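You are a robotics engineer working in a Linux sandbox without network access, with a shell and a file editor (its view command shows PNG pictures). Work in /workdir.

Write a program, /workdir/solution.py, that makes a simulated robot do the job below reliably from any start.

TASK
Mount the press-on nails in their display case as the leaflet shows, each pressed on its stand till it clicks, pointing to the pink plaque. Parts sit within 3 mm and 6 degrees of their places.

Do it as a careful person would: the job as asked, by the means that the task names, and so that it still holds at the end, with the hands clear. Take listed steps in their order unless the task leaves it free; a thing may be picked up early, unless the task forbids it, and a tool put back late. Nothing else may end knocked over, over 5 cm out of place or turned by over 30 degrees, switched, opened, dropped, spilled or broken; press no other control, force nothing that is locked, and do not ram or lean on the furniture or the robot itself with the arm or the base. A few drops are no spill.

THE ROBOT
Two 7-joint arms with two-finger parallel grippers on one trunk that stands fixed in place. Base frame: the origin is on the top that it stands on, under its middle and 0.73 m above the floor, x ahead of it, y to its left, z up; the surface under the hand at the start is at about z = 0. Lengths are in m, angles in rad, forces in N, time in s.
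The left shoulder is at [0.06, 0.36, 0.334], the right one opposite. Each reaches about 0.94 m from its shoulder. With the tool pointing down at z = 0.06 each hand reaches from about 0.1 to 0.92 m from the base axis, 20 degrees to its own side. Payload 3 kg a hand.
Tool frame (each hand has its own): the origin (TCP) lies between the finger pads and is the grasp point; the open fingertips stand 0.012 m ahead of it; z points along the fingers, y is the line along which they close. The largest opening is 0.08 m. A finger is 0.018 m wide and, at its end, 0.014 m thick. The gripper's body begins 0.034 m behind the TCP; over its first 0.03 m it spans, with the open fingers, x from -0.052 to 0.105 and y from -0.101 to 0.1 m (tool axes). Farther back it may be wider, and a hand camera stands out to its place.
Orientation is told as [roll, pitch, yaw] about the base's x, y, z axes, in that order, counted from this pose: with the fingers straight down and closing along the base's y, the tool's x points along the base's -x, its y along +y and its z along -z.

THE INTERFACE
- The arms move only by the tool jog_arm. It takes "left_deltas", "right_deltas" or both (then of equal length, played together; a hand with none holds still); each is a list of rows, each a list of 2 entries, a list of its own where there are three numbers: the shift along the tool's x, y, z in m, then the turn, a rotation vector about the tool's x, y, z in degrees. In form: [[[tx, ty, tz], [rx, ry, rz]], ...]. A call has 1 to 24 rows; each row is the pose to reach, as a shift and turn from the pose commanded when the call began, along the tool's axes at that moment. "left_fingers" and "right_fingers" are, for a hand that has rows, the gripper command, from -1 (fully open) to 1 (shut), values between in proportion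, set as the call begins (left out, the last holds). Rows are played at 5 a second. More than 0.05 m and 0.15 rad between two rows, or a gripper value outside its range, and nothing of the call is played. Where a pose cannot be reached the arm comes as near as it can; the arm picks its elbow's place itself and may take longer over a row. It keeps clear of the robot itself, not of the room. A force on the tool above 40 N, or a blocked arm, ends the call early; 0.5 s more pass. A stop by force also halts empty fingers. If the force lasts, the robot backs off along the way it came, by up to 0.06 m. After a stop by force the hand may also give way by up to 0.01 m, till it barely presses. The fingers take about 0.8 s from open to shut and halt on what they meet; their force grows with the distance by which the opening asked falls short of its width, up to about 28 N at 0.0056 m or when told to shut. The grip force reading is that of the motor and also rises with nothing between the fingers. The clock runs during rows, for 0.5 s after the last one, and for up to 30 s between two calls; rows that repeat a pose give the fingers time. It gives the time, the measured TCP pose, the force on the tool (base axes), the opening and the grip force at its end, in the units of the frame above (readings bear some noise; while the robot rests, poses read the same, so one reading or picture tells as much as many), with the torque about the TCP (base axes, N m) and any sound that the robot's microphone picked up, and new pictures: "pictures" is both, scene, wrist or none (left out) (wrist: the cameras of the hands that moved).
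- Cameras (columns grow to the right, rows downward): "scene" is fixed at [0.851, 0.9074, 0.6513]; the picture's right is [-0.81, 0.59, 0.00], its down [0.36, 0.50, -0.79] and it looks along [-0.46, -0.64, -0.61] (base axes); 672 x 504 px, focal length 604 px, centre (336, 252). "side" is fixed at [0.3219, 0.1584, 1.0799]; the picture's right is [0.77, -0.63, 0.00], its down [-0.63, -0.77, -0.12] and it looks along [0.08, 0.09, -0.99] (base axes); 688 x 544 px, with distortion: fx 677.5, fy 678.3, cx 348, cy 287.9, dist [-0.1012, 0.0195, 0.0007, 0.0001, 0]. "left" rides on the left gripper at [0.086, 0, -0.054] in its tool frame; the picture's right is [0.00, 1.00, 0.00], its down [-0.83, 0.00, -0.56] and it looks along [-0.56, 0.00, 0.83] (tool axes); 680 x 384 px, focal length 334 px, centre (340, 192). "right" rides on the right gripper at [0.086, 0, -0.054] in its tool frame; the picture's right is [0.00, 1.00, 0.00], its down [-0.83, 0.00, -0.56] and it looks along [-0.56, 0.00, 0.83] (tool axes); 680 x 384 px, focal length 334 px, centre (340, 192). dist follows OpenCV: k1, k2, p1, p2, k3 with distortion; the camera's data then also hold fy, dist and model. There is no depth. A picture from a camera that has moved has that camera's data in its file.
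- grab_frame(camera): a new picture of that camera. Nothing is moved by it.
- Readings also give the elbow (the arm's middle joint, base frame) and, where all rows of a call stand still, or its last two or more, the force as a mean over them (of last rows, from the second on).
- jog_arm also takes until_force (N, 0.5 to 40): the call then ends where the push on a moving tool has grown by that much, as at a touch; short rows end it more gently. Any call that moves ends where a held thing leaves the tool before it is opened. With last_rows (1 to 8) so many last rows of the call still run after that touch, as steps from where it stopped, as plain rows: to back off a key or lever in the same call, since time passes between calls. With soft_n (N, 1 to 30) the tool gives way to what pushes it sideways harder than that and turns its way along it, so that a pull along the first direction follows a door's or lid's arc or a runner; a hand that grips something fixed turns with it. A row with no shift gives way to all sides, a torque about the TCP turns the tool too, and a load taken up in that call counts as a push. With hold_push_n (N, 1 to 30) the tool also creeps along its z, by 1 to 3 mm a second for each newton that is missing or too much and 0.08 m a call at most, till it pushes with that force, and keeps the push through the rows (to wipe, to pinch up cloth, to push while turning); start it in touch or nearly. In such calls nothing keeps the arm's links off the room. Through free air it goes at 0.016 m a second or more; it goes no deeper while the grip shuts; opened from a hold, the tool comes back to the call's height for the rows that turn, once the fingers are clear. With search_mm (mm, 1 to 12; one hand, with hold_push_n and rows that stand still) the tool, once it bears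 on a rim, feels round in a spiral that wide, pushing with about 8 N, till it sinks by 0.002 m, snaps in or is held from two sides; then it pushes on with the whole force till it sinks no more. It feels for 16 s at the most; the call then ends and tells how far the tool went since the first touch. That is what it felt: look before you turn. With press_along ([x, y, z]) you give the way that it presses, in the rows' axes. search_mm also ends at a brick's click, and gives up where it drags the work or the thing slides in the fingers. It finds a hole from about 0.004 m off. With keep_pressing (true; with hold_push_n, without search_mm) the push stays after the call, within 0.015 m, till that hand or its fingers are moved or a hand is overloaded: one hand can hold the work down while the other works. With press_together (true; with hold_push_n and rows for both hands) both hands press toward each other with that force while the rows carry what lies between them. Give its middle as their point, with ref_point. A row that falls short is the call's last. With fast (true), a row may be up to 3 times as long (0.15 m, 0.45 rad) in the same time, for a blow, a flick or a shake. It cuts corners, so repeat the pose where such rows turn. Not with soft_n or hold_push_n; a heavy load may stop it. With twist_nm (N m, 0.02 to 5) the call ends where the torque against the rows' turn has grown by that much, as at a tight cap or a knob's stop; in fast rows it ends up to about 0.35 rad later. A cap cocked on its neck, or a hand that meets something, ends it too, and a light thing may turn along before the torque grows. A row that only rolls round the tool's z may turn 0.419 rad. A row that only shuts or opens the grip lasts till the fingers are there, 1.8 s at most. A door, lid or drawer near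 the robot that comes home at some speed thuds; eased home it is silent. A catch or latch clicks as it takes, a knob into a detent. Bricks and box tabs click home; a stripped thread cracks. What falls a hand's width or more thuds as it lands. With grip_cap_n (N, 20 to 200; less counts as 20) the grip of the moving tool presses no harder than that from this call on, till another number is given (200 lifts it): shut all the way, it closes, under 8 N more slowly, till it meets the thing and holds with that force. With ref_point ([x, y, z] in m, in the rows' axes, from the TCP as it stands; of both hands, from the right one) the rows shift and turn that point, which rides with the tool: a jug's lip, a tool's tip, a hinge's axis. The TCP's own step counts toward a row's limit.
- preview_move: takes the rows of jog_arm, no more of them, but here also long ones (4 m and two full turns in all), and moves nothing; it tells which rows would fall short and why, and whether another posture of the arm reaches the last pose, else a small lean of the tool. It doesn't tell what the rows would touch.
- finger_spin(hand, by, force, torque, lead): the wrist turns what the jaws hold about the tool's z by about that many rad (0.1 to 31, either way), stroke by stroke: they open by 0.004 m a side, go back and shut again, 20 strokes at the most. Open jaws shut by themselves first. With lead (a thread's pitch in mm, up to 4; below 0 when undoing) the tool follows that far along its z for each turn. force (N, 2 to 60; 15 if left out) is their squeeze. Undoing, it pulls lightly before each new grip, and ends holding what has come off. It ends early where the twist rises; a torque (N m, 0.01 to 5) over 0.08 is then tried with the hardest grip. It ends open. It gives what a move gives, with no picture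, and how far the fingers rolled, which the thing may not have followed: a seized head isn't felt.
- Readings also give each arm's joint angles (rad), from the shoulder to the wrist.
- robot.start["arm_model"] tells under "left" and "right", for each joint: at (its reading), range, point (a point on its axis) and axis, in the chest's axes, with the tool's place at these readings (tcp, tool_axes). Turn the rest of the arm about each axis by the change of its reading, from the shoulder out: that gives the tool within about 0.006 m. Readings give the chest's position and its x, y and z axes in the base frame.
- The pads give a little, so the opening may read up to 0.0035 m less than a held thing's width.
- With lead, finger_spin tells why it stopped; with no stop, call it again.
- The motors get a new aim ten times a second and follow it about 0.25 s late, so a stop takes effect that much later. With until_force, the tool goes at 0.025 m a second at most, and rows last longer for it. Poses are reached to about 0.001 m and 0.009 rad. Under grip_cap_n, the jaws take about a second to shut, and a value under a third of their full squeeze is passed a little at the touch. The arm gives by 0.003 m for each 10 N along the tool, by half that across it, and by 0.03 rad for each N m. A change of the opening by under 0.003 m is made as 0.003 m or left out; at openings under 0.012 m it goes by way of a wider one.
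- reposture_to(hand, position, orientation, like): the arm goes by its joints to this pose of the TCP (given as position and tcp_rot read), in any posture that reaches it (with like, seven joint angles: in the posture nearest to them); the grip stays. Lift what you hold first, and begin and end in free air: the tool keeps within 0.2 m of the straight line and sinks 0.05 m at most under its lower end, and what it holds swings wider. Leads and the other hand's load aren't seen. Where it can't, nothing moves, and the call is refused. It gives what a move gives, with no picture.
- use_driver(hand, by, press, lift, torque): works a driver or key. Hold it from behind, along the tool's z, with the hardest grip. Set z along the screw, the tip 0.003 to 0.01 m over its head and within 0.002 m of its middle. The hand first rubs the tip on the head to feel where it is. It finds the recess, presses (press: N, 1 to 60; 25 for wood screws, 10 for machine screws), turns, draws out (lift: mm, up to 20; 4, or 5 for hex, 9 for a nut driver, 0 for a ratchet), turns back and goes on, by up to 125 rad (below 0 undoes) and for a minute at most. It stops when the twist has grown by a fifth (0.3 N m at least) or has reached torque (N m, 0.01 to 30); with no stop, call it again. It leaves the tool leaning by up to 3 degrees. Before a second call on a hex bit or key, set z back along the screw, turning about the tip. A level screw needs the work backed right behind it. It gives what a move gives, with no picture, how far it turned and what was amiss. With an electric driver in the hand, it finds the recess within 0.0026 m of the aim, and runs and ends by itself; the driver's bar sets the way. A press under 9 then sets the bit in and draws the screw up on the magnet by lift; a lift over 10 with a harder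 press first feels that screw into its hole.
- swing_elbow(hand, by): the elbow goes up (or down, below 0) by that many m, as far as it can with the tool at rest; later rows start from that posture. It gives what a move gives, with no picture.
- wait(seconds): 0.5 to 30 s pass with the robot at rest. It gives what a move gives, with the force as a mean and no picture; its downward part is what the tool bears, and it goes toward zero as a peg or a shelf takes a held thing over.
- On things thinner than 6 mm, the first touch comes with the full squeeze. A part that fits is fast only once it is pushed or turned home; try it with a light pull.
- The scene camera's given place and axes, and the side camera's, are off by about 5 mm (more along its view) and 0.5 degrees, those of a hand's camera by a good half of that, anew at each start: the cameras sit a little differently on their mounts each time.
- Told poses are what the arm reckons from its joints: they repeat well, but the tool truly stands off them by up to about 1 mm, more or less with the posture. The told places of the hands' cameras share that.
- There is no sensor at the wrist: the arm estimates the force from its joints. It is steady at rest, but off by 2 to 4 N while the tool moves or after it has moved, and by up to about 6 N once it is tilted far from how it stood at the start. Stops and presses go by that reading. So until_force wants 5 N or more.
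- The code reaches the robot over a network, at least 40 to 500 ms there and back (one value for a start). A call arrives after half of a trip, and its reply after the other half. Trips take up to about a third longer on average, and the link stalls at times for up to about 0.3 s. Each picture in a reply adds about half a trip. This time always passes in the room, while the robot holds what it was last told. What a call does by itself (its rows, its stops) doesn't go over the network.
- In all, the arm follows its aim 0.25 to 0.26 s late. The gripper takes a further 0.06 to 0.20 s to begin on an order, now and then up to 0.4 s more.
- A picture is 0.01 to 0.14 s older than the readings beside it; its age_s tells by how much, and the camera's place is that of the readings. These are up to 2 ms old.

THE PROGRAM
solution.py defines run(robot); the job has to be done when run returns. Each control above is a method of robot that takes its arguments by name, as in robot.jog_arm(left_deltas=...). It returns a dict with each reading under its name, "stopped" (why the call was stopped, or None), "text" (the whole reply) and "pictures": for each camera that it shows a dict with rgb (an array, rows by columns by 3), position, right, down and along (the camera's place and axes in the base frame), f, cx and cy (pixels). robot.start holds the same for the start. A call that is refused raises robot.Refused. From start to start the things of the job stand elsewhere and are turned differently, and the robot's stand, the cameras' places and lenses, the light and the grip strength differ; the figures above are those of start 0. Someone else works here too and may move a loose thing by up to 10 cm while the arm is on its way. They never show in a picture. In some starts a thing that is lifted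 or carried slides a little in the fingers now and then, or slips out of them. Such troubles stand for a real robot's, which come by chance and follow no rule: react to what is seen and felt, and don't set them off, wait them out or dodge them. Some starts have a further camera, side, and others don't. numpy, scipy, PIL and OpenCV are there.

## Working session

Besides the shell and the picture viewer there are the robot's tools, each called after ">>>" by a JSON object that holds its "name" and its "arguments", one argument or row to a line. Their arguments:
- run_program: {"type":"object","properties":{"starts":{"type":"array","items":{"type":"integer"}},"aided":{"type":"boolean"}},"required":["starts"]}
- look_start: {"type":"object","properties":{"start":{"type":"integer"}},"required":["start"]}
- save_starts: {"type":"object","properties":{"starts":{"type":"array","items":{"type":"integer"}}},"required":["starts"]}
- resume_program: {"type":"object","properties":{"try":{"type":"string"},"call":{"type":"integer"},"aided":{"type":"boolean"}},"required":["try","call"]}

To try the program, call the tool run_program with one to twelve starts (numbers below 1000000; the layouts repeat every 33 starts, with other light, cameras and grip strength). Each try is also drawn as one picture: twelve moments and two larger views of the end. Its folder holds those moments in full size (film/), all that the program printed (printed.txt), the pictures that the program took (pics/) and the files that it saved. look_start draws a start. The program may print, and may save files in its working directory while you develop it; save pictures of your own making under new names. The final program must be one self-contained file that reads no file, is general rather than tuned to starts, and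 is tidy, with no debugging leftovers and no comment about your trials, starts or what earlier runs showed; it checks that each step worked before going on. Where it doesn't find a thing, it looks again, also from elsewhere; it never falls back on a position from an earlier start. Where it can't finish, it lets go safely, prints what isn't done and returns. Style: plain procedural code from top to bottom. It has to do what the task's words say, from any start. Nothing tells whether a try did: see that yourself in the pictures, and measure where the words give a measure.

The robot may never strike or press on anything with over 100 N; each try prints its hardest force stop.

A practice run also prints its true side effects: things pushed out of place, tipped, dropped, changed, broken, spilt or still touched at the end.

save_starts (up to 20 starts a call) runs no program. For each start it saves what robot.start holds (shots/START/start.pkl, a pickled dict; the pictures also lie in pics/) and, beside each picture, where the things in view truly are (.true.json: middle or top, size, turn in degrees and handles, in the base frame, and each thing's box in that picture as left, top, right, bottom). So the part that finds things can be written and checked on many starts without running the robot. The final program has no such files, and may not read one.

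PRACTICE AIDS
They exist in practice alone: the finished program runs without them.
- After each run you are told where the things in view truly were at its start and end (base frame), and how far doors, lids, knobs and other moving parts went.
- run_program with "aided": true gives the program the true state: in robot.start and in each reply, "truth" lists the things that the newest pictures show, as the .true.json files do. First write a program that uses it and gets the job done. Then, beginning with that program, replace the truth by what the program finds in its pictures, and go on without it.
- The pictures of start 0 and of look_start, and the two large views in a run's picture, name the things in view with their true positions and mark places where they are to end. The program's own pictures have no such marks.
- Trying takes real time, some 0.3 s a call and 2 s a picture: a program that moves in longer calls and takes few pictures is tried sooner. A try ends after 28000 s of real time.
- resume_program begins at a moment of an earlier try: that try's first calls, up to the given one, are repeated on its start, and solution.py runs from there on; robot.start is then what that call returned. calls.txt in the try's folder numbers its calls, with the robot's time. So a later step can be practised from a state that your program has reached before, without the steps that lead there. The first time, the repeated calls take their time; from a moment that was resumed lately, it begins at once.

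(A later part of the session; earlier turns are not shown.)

```bash
cd /workdir && cat src/e_see.py; cat dev/ed.py dev/dbg.py dev/exp_drop.py
```

```text
# ---------------------------------------------------------------- reading pictures

# A tint lies along a stretch of log(red / green), log(blue / green), and within a range of log brightness,
# all counted from the table top's: from, to, spread, darkest, lightest.
TINTS = {"table": ((-0.025, 0.008), (0.05, -0.02), 0.024, -1.0, 1.5),
         "cover": ((-0.08, 0.012), (-0.14, 0.015), 0.022, -0.8, 0.2),
         "white": ((-0.2, -0.04), (-0.15, -0.085), 0.028, -0.55, 1.5),
         "dark": ((-0.22, 0.02), (-0.1, -0.03), 0.07, -5, -0.9),
         "wood": ((0.0, -0.3), (0.12, -0.5), 0.05, -1.4, 1),
         "gold": ((0.1, -0.8), (0.3, -1.5), 0.13, -2, 1),
         "plaque": ((0.2, 0.08), (0.65, 0.38), 0.06, -1.4, 1),
         "red": ((0.7, -0.05), (2.2, 0.4), 0.13, -2.2, 1),
         "blue": ((-0.35, 0.35), (-1.2, 1.0), 0.12, -2, 1),
         "purple": ((0.0, 0.35), (0.5, 1.2), 0.09, -2, 1),
         "green": ((-0.45, -0.15), (-1.7, -0.5), 0.1, -2, 1)}


def tint_maps(rgb, hand):
    """For each tint, how likely each pixel is to have it."""
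    red, green, blue = np.log(cv2.GaussianBlur(rgb, (0, 0), 0.8) + 4).transpose(2, 0, 1)
    colour = np.stack([red - green, blue - green, (red + green + blue) / 3], -1)
    pink = (np.abs(colour[..., 0] + colour[..., 1] - 0.33) < 0.19) & (colour[..., 1] > -0.15) & (colour[..., 2] > 3.6)
    if pink.mean() > 0.06 and not is_held("cover"):
        state["table tint"][hand] = np.median(colour[pink], 0)
    colour -= state["table tint"][hand]
    likely = {}
    for tint, (start, end, spread, darkest, lightest) in TINTS.items():
        stretch = np.float32(end) - np.float32(start)
        off = colour[..., :2] - np.float32(start)
        off -= (off @ stretch / (stretch @ stretch)).clip(0, 1)[..., None] * stretch
        misfit = (off ** 2).sum(-1) / spread ** 2 + ((colour[..., 2].clip(darkest, lightest) - colour[..., 2]) / 0.12) ** 2
        likely[tint] = (1 + misfit / 6) ** -4
    total = sum(likely.values()) + 0.004
    likely["pale"] = likely["white"] + likely["dark"] * (colour[..., 2] + 1.6).clip(0, 0.5) * 2
    likely["rim"] = total * ((cv2.morphologyEx(colour[..., 1], cv2.MORPH_BLACKHAT, np.ones((15, 15))) - 0.04) / 0.08).clip(0, 1)
    return {tint: value / total for tint, value in likely.items()}


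def project(view, points):
    """The pixels of some points; far outside the picture for those behind the camera."""
    own = placed(inverse(view["camera"]), points)
    return view["centre"] + view["f"] * own[..., :2] / np.maximum(own[..., 2:], 0.01)


def sample(image, pixels):
    return cv2.remap(image, pixels.astype(np.float32), None, cv2.INTER_LINEAR)


def blank_out(view, points, margin=2):
    """Leave the part of a picture that these points span out of account."""
    ahead = points[placed(inverse(view["camera"]), points)[:, 2] > 0.012]
    if len(ahead) > 2:
        hull = cv2.convexHull(project(view, ahead).round().astype(np.int32))
        cv2.fillConvexPoly(view["open"], hull, 0)
        cv2.polylines(view["open"], [hull], True, 0, 2 * margin)


def make_view(picture, hand):
    """A hand's picture with its camera's pose, its tints and the part that the robot doesn't hide."""
    rgb, tool, width = picture["rgb"].astype(np.float32), tool_of(hand), width_of(hand)
    view = {"rgb": rgb, "tool": tool, "width": width, "camera": tool @ state["mount"][hand], "f": picture["f"],
            "centre": np.array([picture["cx"], picture["cy"]]) - 0.5, "tints": tint_maps(rgb, hand),
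            "open": np.ones(rgb.shape[:2], np.float32)}
    for side in (1, -1):
        tip = box(0.0176, 0.0146, -0.0056, 0.012, side * (width / 2 + 0.0073))
        root = np.vstack([box(0.021, 0.012, -0.0056, -0.0056, side * (width / 2 + 0.014)),
                          box(0.021, 0.016, -0.03, -0.03, side * (width / 2 + 0.02))])
        for points in (tip, root):
            blank_out(view, placed(tool, points))
    others = np.c_[arm_balls(OTHER[hand], joints_of(OTHER[hand])), ARM_BALLS[:, 4]]
    corners = np.vstack([rings((1, 0), (0.7, 0.7), (0.7, -0.7))[::2], [[0, 0, 1]]])
    for ball in np.vstack([TRUNK_BALLS, others]):
        blank_out(view, (ball[:3] + ball[3] * corners).clip((-9, -9, 0), 9))
    blank_out(view, MAST_FOOT)
    blank_out(view, MAST_PLATE)
    return view


def outline(view, shape, pose):
    """Points on the shape's plain outline: in its own axes, their outward directions in the picture, their parts."""
    hulls = []
    for _, points, _ in shape:
        pixels = project(view, placed(pose, points))
        corners = cv2.convexHull(pixels.astype(np.float32), returnPoints=False).ravel()
        corners = np.r_[corners, corners[0]]
        sides = np.diff(pixels[corners], axis=0)
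        lengths = np.linalg.norm(sides, axis=1) + 1e-9
        hulls.append((points[corners], pixels[corners[:-1]], sides[:, ::-1] * (1, -1) / lengths[:, None], lengths))
    found = []
    for index, ((tint, _, wall), (points, _, normals, lengths)) in enumerate(zip(shape, hulls)):
        run = np.r_[0, np.cumsum(lengths.clip(0, 100))]
        marks = np.arange(0.5, run[-1], 1 + run[-1] / 300)
        own = np.stack([np.interp(marks, run, points[:, i]) for i in range(3)], 1)
        outward = normals[np.searchsorted(run, marks) - 1]
        pixels = project(view, placed(pose, own))
        plain = ((project(view, placed(pose, own - (0, 0, wall))) - pixels) * outward).sum(1) < 1
        for other, (_, corners, sides, _) in enumerate(hulls):
            if other > index or (other < index and wall >= 0 and shape[other][0] == tint):
                plain &= (pixels @ sides.T - (corners * sides).sum(1)).max(1) > 1
        found.append(np.c_[own, outward, np.full(len(own), index), pixels][plain])
    found = np.vstack(found + [np.full(8, -9)])
    found = found[sample(view["open"], found[None, :, 6:])[0] > 0.99]
    return found[:, :3], found[:, 3:5], found[:, 5].astype(int)


def edges(view, shape, pose, reach):
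    """How far outward from the shape's outline the picture's edges lie, in pixels, and how clear they are."""
    own, outward, parts = outline(view, shape, pose)
    if not len(own):
        return own, outward, np.zeros(0), np.zeros(0), np.zeros(0)
    steps = np.arange(-reach - 2, reach + 2.1, 0.5)
    lines = project(view, placed(pose, own))[:, None] + steps[:, None] * outward[:, None]
    tinted = np.choose(parts[:, None], [sample(view["tints"][tint], lines) for tint, _, _ in shape])
    usable = sample(view["open"], lines)
    drop = (tinted[:, :-8] + tinted[:, 1:-7] - tinted[:, 7:-1] - tinted[:, 8:]) / 2
    agreeing = drop[:, 2 * reach].clip(0, 1)
    if reach > 2:
        drop = drop * usable[:, :-8] * usable[:, 8:] * (1 - 0.6 * (steps[4:-4] / reach) ** 2)
        drop = cv2.GaussianBlur(drop, (5, 1), 0)
        return own, outward, steps[4:-4][drop.argmax(1)], drop.max(1).clip(0, 1), agreeing
    colours = sample(view["rgb"], lines)
    contrast = colours[:, 3:5].mean(1) - colours[:, -5:-3].mean(1)
    slope = np.einsum("nsc,nc->ns", colours[:, 2:-4] - colours[:, 4:-2], contrast).clip(0) ** 2 + 1e-6
    clear = (np.linalg.norm(contrast, axis=1) / (colours.mean((1, 2)) + 10) / 0.5).clip(0, 1)
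    return own, outward, slope @ steps[3:-3] / slope.sum(1), clear * (0.3 + 0.7 * agreeing), agreeing


def fit(views, shape, guess, spread, reaches=(12, 8, 5, 3, 3, 2, 2, 2)):
    """Lay a shape on its edges in the pictures; spread is how far it may shift and turn in its own axes."""
    pose, spread = guess, np.array(spread) + 1e-7
    for reach in reaches:
        slopes, misses, weights = [], [], []
        for view in views:
            own, outward, miss, clear, _ = edges(view, view.get("shape", shape), pose, reach)
            pixels = project(view, placed(pose, own))
            slopes.append(np.stack([((project(view, placed(pose @ nudge(1e-5 * axis), own)) - pixels) * outward).sum(1)
                                    for axis in np.eye(6)], 1) / 1e-5)
            misses.append(miss)
            weights.append(clear)
        slopes, misses, weights = np.vstack(slopes) * spread, np.concatenate(misses), np.concatenate(weights)
        change, scale = np.zeros(6), reach
        for _ in range(8):
            trust = weights / (1 + ((misses - slopes @ change) / scale) ** 2) ** 2 / reach
            change = np.linalg.solve(slopes.T * trust @ slopes + np.eye(6),
                                     slopes.T * trust @ misses - between(guess, pose) / spread)
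            scale = max(0.7 * scale, reach / 4)
        pose = pose @ nudge(change * spread)
    return pose


def agreement(views, shape, pose):
    """The share of a shape's outline along which the pictures agree with it."""
    shares = np.concatenate([edges(view, view.get("shape", shape), pose, 2)[4] for view in views])
    return shares.sum() / (len(shares) + 8)


def calibrate(hand, views):
    """Find from the fingers how the hand's camera sits on its mount."""
    own = [dict(view, camera=state["mount"][hand], shape=finger_pads(view["width"]), open=np.ones_like(view["open"]))
           for view in views]
    back = [dict(view, camera=np.eye(4), shape=[part(tint, placed(inverse(view["camera"]), points))
                                               for tint, points, _ in view["shape"]]) for view in own]
    error = fit(back, None, np.eye(4), [0.003] * 3 + [0.004] * 3, (20, 12, 8, 5, 3, 3, 2, 2, 2))
    state["mount"][hand] = state["mount"][hand] @ inverse(error)
    return agreement(back, None, error)


def hiding(views, *names):
    """Copies of the views in which these things are left out of account."""
    copies = [dict(view, open=view["open"].copy()) for view in views]
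    for view in copies:
        for name in set(names) & set(state["things"]):
            points = placed(state["things"][name], points_of(name))
            blank_out(view, np.vstack([points, points * (1, 1, 0)]), 4)
    return copies


def stencils(shape, pose, cell):
    """For each tint of a shape: its lowest and highest level, and weights that answer to it in a picture from above."""
    parts = [(tint, placed(pose, points)) for tint, points, _ in shape]
    extent = max(np.linalg.norm(points[:, :2], axis=1).max() for _, points in parts)
    rim = int((0.005 + 0.08 * extent) / cell)
    middle = int(extent / cell) + rim + 1
    labels = np.full((2 * middle + 1,) * 2, -1, np.int32)
    tints = list(dict.fromkeys(tint for tint, _ in parts))
    for tint, points in parts:
        hull = cv2.convexHull(((points[:, :2] / cell + middle) * 16).round().astype(np.int32))
        cv2.fillConvexPoly(labels, hull, tints.index(tint), shift=4)
    found = {}
    for index, tint in enumerate(tints):
        inside = labels == index
        around = cv2.dilate(inside.astype(np.uint8), cv2.getStructuringElement(cv2.MORPH_ELLIPSE, (2 * rim + 1,) * 2)) > inside
        heights = next({points[:, 2].min(), points[:, 2].max()} for own, points in parts if own == tint)
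        found[tint] = heights, (inside / inside.sum() - around / around.sum()) * math.sqrt(inside.sum())
    total = sum(weights.clip(0).sum() for _, weights in found.values())
    return {tint: (heights, np.float32(weights / total)) for tint, (heights, weights) in found.items()}


def from_above(views, tint, grid):
    """How much of a tint the views show, on average, at each point of a level grid."""
    total, weight = 0, 0.05
    for view in views:
        pixels = project(view, grid)
        seen = sample(view["open"], pixels)
        total, weight = total + sample(view["tints"][tint], pixels) * seen, weight + seen
    return total / weight


def search(views, shape, posture, middle, radius, count=1):
    """The likeliest poses of a shape near a point, best first, with their scores; posture is how it rests."""
    extent = max(np.linalg.norm(placed(posture, points)[:, :2], axis=1).max() for _, points, _ in shape)
    cell = 0.005 if extent > 0.2 else 0.002
    marks = np.arange(-radius - extent, radius + extent, cell)
    grid = np.stack(np.meshgrid(middle[0] + marks, middle[1] + marks), -1)
    tinted = {tint: np.min([from_above(views, tint, np.insert(grid, 2, height, -1)) for height in heights], 0)
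              for tint, (heights, _) in stencils(shape, posture, cell).items()}
    tinted = {tint: cv2.morphologyEx(shares, cv2.MORPH_CLOSE, np.ones((3, 3))) for tint, shares in tinted.items()}
    yaws = np.linspace(0, 2 * math.pi, 1 if extent < 0.012 else 24 if extent < 0.05 else 72, endpoint=False)
    best, best_yaw = np.full(grid.shape[:2], -1.0), np.zeros(grid.shape[:2])
    for yaw in yaws:
        score = sum(cv2.filter2D(tinted[tint], -1, weights, borderType=cv2.BORDER_CONSTANT)
                    for tint, (_, weights) in stencils(shape, at(yaw=yaw) @ posture, cell).items())
        best_yaw[score > best] = yaw
        best = np.maximum(best, score)
    inward = grid @ state["inward"][:2]
    best[(np.linalg.norm(grid - middle[:2], axis=-1) > radius) | (inward < TABLE_EDGE) | (inward > WALL)] = -1
    found = []
    for _ in range(count):
        peak = np.unravel_index(best.argmax(), best.shape)
        found.append((at(*grid[peak], yaw=best_yaw[peak]) @ posture, best[peak]))
        best[np.linalg.norm(grid - grid[peak], axis=-1) < max(0.02, extent / 3)] = -1
    return found
def sub(p,old,new):
    s=open(p).read(); assert s.count(old)==1,(p,old,s.count(old)); open(p,'w').write(s.replace(old,new))
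def cut(p,a,b,new):
    s=open(p).read(); i=s.index(a); j=s.index(b,i); open(p,'w').write(s[:i]+new+s[j:])
A,B,C,D,E,F,G=['/workdir/src/%s.py'%n for n in 'a_arm b_things c_plan d_move e_see f_find g_job'.split()]


# ---- development only
import pickle, time, traceback
TRUE={'nail display base':'base','clear cover':'cover','leaflet':'leaflet','nail drying block':'rack'}
def short(t): return TRUE.get(t['name']) or (t['name'].split()[0] if 'tip' in t['name'] else 'stand' if t['name']=='nail stand' else t['name'])
class Logged:
    def __init__(s,r): s.r=r; s.start=r.start; s.Refused=r.Refused; s.n=0; s.pic=0; s.f=open('log.txt','w'); s.truth=r.start.get('truth') or []; s.views=[]
    def __getattr__(s,name):
        def f(**kw):
            s.n+=1
            a={k:((len(v),np.round(v[-1],4).tolist()) if k.endswith('deltas') else np.round(v,3).tolist() if isinstance(v,(list,float)) else v) for k,v in kw.items() if k not in('hand','orientation')}
            try: r=getattr(s.r,name)(**kw)
            except s.Refused as e:
                print(s.n,name,a,'REFUSED',e,file=s.f,flush=True); raise
            h='left' if 'left' in str(kw) else 'right'
            extra=[l for l in r['text'].split('\n') if not l.startswith(('left_','left e','left j','right_','right e','right j','chest','time','stops so'))]
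            if name=='grab_frame':
                s.pic+=1; print(s.n,'picture',s.pic,h,file=s.f,flush=True)
                if 'truth' in r: s.truth=r['truth']+[t for t in s.truth if t['name'] not in [u['name'] for u in r['truth']]]
                s.views.append(dict(n=s.n,hand=h,reading={k:v for k,v in state['reading'].items() if k not in('pictures','text','truth')},truth=r.get('truth'),**{k:pickle.loads(pickle.dumps(state[k])) for k in state if k not in ('robot','reading','rng')}))
                pickle.dump(s.views,open('views.pkl','wb'))
            else: print(s.n,name,h[0],a,'->',r.get('time'),r.get(h+'_position'),r.get(h+'_tcp_rot'),'F',r.get(h+'_wrist_force'),'w',r.get(h+'_width'),r.get(h+'_joint angles'),[e[:200] for e in extra],file=s.f,flush=True)
            return r
        return f
def fmt(a): return '[%.1f %.1f %.1f mm %.1f %.1f %.1f deg]'%(*a[:3]*1000,*np.degrees(a[3:])) if isinstance(a,np.ndarray) and a.shape==(6,) else np.round(a,4) if isinstance(a,(float,np.ndarray)) else a
def log(*a,error=None):
    a=[fmt(x) for x in a]
    if error and getattr(state['robot'],'truth',None):
        name,pose=error; pts=placed(pose,points_of(name)); c=pose[:3,3] if name in NAILS else placed(pose,(points_of(name).min(0)+points_of(name).max(0))/2)
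        ts=[t for t in state['robot'].truth if short(t)==name.split()[0]]
        if ts:
            t=min(ts,key=lambda t:np.linalg.norm(c-t['centre'])); d=1000*(c-t['centre'])
            a.append('| err %.1f %.1f %.1f yaw %.0f tilt %.0f true tilt %s'%(*d,0 if name in STANDS else math.degrees(wrap(yaw_of(pose)-math.radians(t['yaw']))),math.degrees(math.acos(min(pose[2,2],1))),t.get('tilt')))
    print('#',*a,file=state['robot'].f,flush=True)
_run=run
import builtins; _print=builtins.print
_said=[]
def print(*a,**k):
    if 'file' in k: _print(*a,**k)
    elif str(a[0]).startswith(('Not done','calls','Trace','@')) and _said.count(a)<2: _said.append(a); _print(*a,**k)
def run(robot):
    t=time.time(); c=time.process_time(); r=Logged(robot)
    try: _run(r)
    except Exception: print(traceback.format_exc()[-700:]); print(traceback.format_exc(),file=r.f,flush=True)
    print('calls',r.n,'pics',r.pic,'real %.0f cpu %.0f'%(time.time()-t,time.process_time()-c))

# ---- development only: the program itself lets parts fall, to practise picking them up again
P_NAIL,P_STAND=.4,.15
_carry=carry; _dropped=set(); _skip=set(); _rng=[]
def carry(goals):
    held=state['held']; n,hand=held['name'],held['hand']
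    if not _rng: _rng.append(np.random.default_rng(int(1e6*sum(state['robot'].start['pictures']['scene']['position']))%99991))
    rng=_rng[0]
    if n not in _dropped and n!='cover':
        _dropped.add(n)
        if rng.random()<(P_NAIL if n in NAILS else P_STAND):
            u=rng.random(); aim=state['aim'][hand]; log('DROP',n,'%.2f'%u)
            if u<.25: jog(hand,at(*rng.normal(0,.004,2),-rng.uniform(0,.07))@aim)
            elif u<.75:
                d=(goals[0]-aim)[:2,3]*rng.uniform(.1,.6); d*=min(1,.15/np.linalg.norm(d))
                j,c=usable_postures(hand,at(*d,.03)@aim,solids(without(state['things'],n)))
                if len(j): travel(hand,j[(c+np.abs(j-joints_of(hand)).max(1)).argmin()])
            else: _carry(goals); jog(hand,at(*rng.normal(0,.006,2),-rng.uniform(0,.06))@state['aim'][hand])
            state['held']=None; set_fingers(hand,width_of(hand)+.01); forget(n)
            raise Trouble(f'the {n} slipped out (test)')
    return _carry(goals)
_steps=steps_left; _missing=missing; _back=back_off; _count=collections.Counter()
def steps_left(): return [s for s in _steps() if s[1][0] not in _skip]
def missing(): return [n for n in _missing() if n not in _skip]
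def back_off():
    if steps_left():
        n=steps_left()[0][1][0]; _count[n]+=1+3*(n not in state['things'] and _count[n]>2)*0
        if n in NAILS and not state['held'] and (_count[n]>11 or state['setbacks']>3): _skip.add(n); print('@skipped',n); log('TROUBLE skipped',n)
    _back()
```

```bash
cd /workdir && cp -r src old/src_ctx9 && cd dev && cat gr.py ask2.py k6.py | head -120; python3 gr.py 040 n | head -70
```

```text
# gr.py run : every grip of a fallen thing and what came of it
import sys,glob,re
for d in sorted(glob.glob('/workdir/runs/%s_*/log.txt'%sys.argv[1])):
    L=open(d).read().split('\n'); out=[]
    for i,l in enumerate(L):
        if not l.startswith(('# after grip','# hand over')): continue
        p=next(x for x in L[i::-1] if x.startswith('# plan')); c=next(x for x in L[i::-1] if x.startswith('# confirm')); n=p.split()[2]
        b=next(x for x in L[i::-1] if re.match(r'\d+ jog',x)); z=eval(re.search(r'-> \S+ (\[.*?\])',b)[1])[2]; T=c.split()[-1]
        if n in('cover','rack','base') or (n=='stand')!=(sys.argv[2]=='s') or T in'01' and z>.02: continue
        w=l.split(']')[1].split()
        s='%s@%d '%(n[0],i)+('HAND' if 'hand over' in l else 'T%s L%s z%.0f%s'%(T,p.split()[-1].replace('-0.00','0'),z*1000,' R' if 'rough' in l else ''))+' w%.1f'%(1000*float(w[0]))
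        if len(w)>2: s+='/%.1f'%(1000*float(w[2]))
        for j,x in enumerate(L[i+1:]):
            if 'TROUBLE' in x: s+=' !+%d '%j+re.sub(r'.* the (\w+)( \d)? ','',x.replace('out of the fingers','').replace('in the fingers','').replace('get the','get'))[:14]; break
            if x.startswith(('# plan','# found','# hand over','# lowered')): break
        out.append(s)
    if out: print(d.split('start')[1].split('/')[0],'; '.join(out))
from rv import *
data=pickle.load(open('/tmp/inhand.pkl','rb')); rows=[]
for run,k,n,v,g,T,e in data:
    sh=shape_of(n); low=[part(t,p+(0,-.002,.003)) for t,p,_ in sh]; g=g@at(0,.002,-.003)
    lv=max(agreement([v],low,fit([v],low,at(z=-s)@g,[0.0003, 0.0008, 0.002, 0.02, 0.01, 0.05],(10,6,4,3,2,2,2))) for s in (0,.005,.01))
    fs=[fit([v],low,g@at(pitch=p,roll=r),[.0003,.001,.001,.15,.15,.05],(10,6,4,3,2,2,2)) for p,r in ((0,0),(.3,0),(-.3,0),(0,.3),(0,-.3))]
    a=[agreement([v],low,f) for f in fs]; b=between(g,fs[np.argmax(a)])
    rows.append((T,run,k,n,round(lv,2),round(max(a),2),np.degrees(b[3:]).round(0)))
pickle.dump(rows,open('/tmp/rows.pkl','wb'))
for r in sorted(rows,key=lambda r:-r[0]):
    if r[0]>5 or r[5]-r[4]>.07 or r[4]<.35: print(*r)
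for n in NAILS: print(n,np.percentile([r[4] for r in rows if r[3]==n and r[0]<6],[0,10,25,50]))
# offline: walk through the job with the planner only
from k4 import *
def log(*a,**k):
    if a[0].startswith(('make way',)) and a[-1]: out.append('<'+' '.join(str(x) for x in a[1:])+'>')
def lean(plan): l=math.asin((plan['pose']@plan['hold'])[2,0]); return '' if abs(l)<.01 else '/%.2f'%l
def slide(plan):
    state['things'].update(moved_to(plan['name'],plan['goal'])); out.append('SLIDE %s %s%.1f'%(plan['name'],plan['hand'][0],plan['cost']))
def pick(plan,tries=0):
    n=plan['name']; th=state['things']
    if plan['cost']>4 or n=='cover' and abs(plan['hold'][0,3])>.02: out.append('%s%s%.0f%s%s'%(n[0].upper(),plan['hand'][0],plan['cost'],lean(plan),'@%.2f'%plan['hold'][0,3] if n=='cover' else ''))
    if n in NAILS and is_on_rib(th[n]): rib=inverse(th['rack'])@th[n]; state['free ribs'].append(rib); state['rib way']=rib[:3,1]
    state['held']=dict(plan,tries=tries); return True
def set_down(goals=None): h=state['held']; state['things'][h['name']]=state['last seen'][h['name']]=h['goal']; state['held']=None
def install(name,place): state['placed'][name]=place; state['held']=None; note('base',state['things']['base'])
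def press_on(name):
    p=plan_transfer(name,[state['things'][name]],state['things'],manner=touches); state['clicked'].add(name)
    if p['cost']>3: out.append('press %s %.0f%s'%(name[0],p['cost'],lean(p) if 'hold' in p else ''))
look=check_hold=lambda *a:None
import off
for k in 'log slide pick set_down install look check_hold press_on'.split(): setattr(off,k,globals()[k])
out=[]
if __name__=='__main__':
  for s in map(int,sys.argv[1:]):
    th=layout(s); state['things']=th; state['home']=dict(th); out.clear(); t0=time.time(); arrange_base()
    try:
        for _ in range(50):
            if not steps_left(): break
            work_on(*steps_left()[0][1:])
        else: out.append('!!! LOOP')
    except Trouble as e: out.append('!!! '+str(e))
    print(s,state['near'][0],*out,'%.0fs'%(time.time()-t0),flush=True)
1010 g@1007 T180 L0 z23 R w27.5/25.7 !+1 slipped ; g@1049 T180 L0 z23 R w27.5/22.6; g@1096 T180 L0 z12 w11.7/6.7; g@1109 HAND w27.5; g@1168 T1 L-0.15 z14 w12.4/6.7
1011 r@387 T180 L0 z12 w16.0/10.7; r@400 HAND w27.6; r@454 T1 L0 z13 w16.3/10.7; b@575 T1 L0.30 z15 R w27.6/22.6; b@623 T1 L0 z13 w12.9/7.9; w@711 T2 L0.15 z32 w14.2/9.1; p@780 T2 L0 z32 w12.9/7.9; p@829 T1 L0 z13 w12.7/7.9; g@897 T4 L0.15 z32 w12.0/6.7; g@957 T1 L-0.30 z15 w12.3/6.7
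1013 r@564 T1 L0.45 z15 w15.9/10.7 !+11 hand fell shor; p@818 T180 L0 z13 w12.9/7.9; p@830 HAND w27.8; p@880 T21 L0 z13 w15.5/7.9 !+16 slipped ; p@942 T180 L0 z13 w12.9/7.9; p@954 HAND w27.8; p@1004 T1 L0 z13 w12.9/7.9
1015 r@536 T180 L0 z12 w15.2/10.7; r@549 HAND w27.5; r@601 T1 L0 z12 w15.2/10.7 !+2 slipped ; r@650 T1 L0 z12 w15.2/10.7; p@961 T180 L0 z12 w12.3/7.9; p@974 HAND w27.5; p@1026 T1 L0.30 z15 w13.2/7.9 !+5 slipped ; p@1079 T1 L0.60 z15 w12.7/7.9
1016 r@503 T180 L0 z22 w10.2/10.7 !+1 didn't get red; r@540 T180 L0 z12 w15.4/10.7; r@553 HAND w27.5; r@607 T1 L0.30 z14 w16.0/10.7; b@683 T7 L0 z32 w12.5/7.9; b@731 T1 L0 z12 w12.5/7.9; w@891 T180 L0 z22 R w27.5/25.8 !+1 slipped ; p@957 T17 L0.45 z31 w12.5/7.9 !+13 nail sits aske; p@1015 T180 L0 z12 w12.2/7.9; p@1028 HAND w27.5; p@1079 T1 L0 z12 w12.5/7.9; g@1149 T43 L0 z31 w8.3/6.7 !+1 didn't get gre
1018 r@407 T180 L0 z12 w16.2/10.7; r@422 HAND w27.5; r@474 T1 L0 z12 w15.7/10.7; p@780 T180 L0 z12 R w27.5/25.7 !+1 slipped ; p@823 T180 L0 z12 R w27.5/22.5 !+1 slipped ; p@870 T180 L-0.30 z25 R w7.0/7.9 !+1 didn't get pur; g@951 T180 L0 z12 w11.6/6.7; g@964 HAND w27.5; g@1023 T1 L0 z13 w11.6/6.7; g@1086 T180 L0 z12 w11.6/6.7 !+11 nail sits aske; g@1147 T180 L0 z12 w11.9/6.7; g@1160 HAND w27.5
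1021 r@515 T1 L0 z13 w15.7/10.7 !+5 slipped ; r@577 T180 L0 z13 w15.7/10.7; r@590 HAND w27.6; r@641 T1 L0 z12 w15.6/10.7; w@834 T1 L0 z12 w13.7/9.1
1022 g@869 T1 L0 z12 w11.6/6.7 !+13 nail sits aske
993 r@515 T180 L0 z22 R w27.1/22.5; r@560 T180 L0 z12 w15.8/10.7; r@573 HAND w27.7; r@626 T1 L0.45 z15 w15.8/10.7 !+2 slipped ; r@665 T180 L0 z12 w15.8/10.7; r@678 HAND w27.7; r@732 T1 L0.45 z15 w15.8/10.7 !+7 slipped ; b@790 T18 L0.45 z31 w13.2/7.9; w@933 T15 L0.45 z31 w13.9/9.1 !+17 slipped ; p@1081 T19 L-0.15 z32 w12.5/7.9; p@1197 T1 L0.45 z15 w13.2/7.9
994 p@736 T2 L-0.15 z32 w12.5/7.9
```

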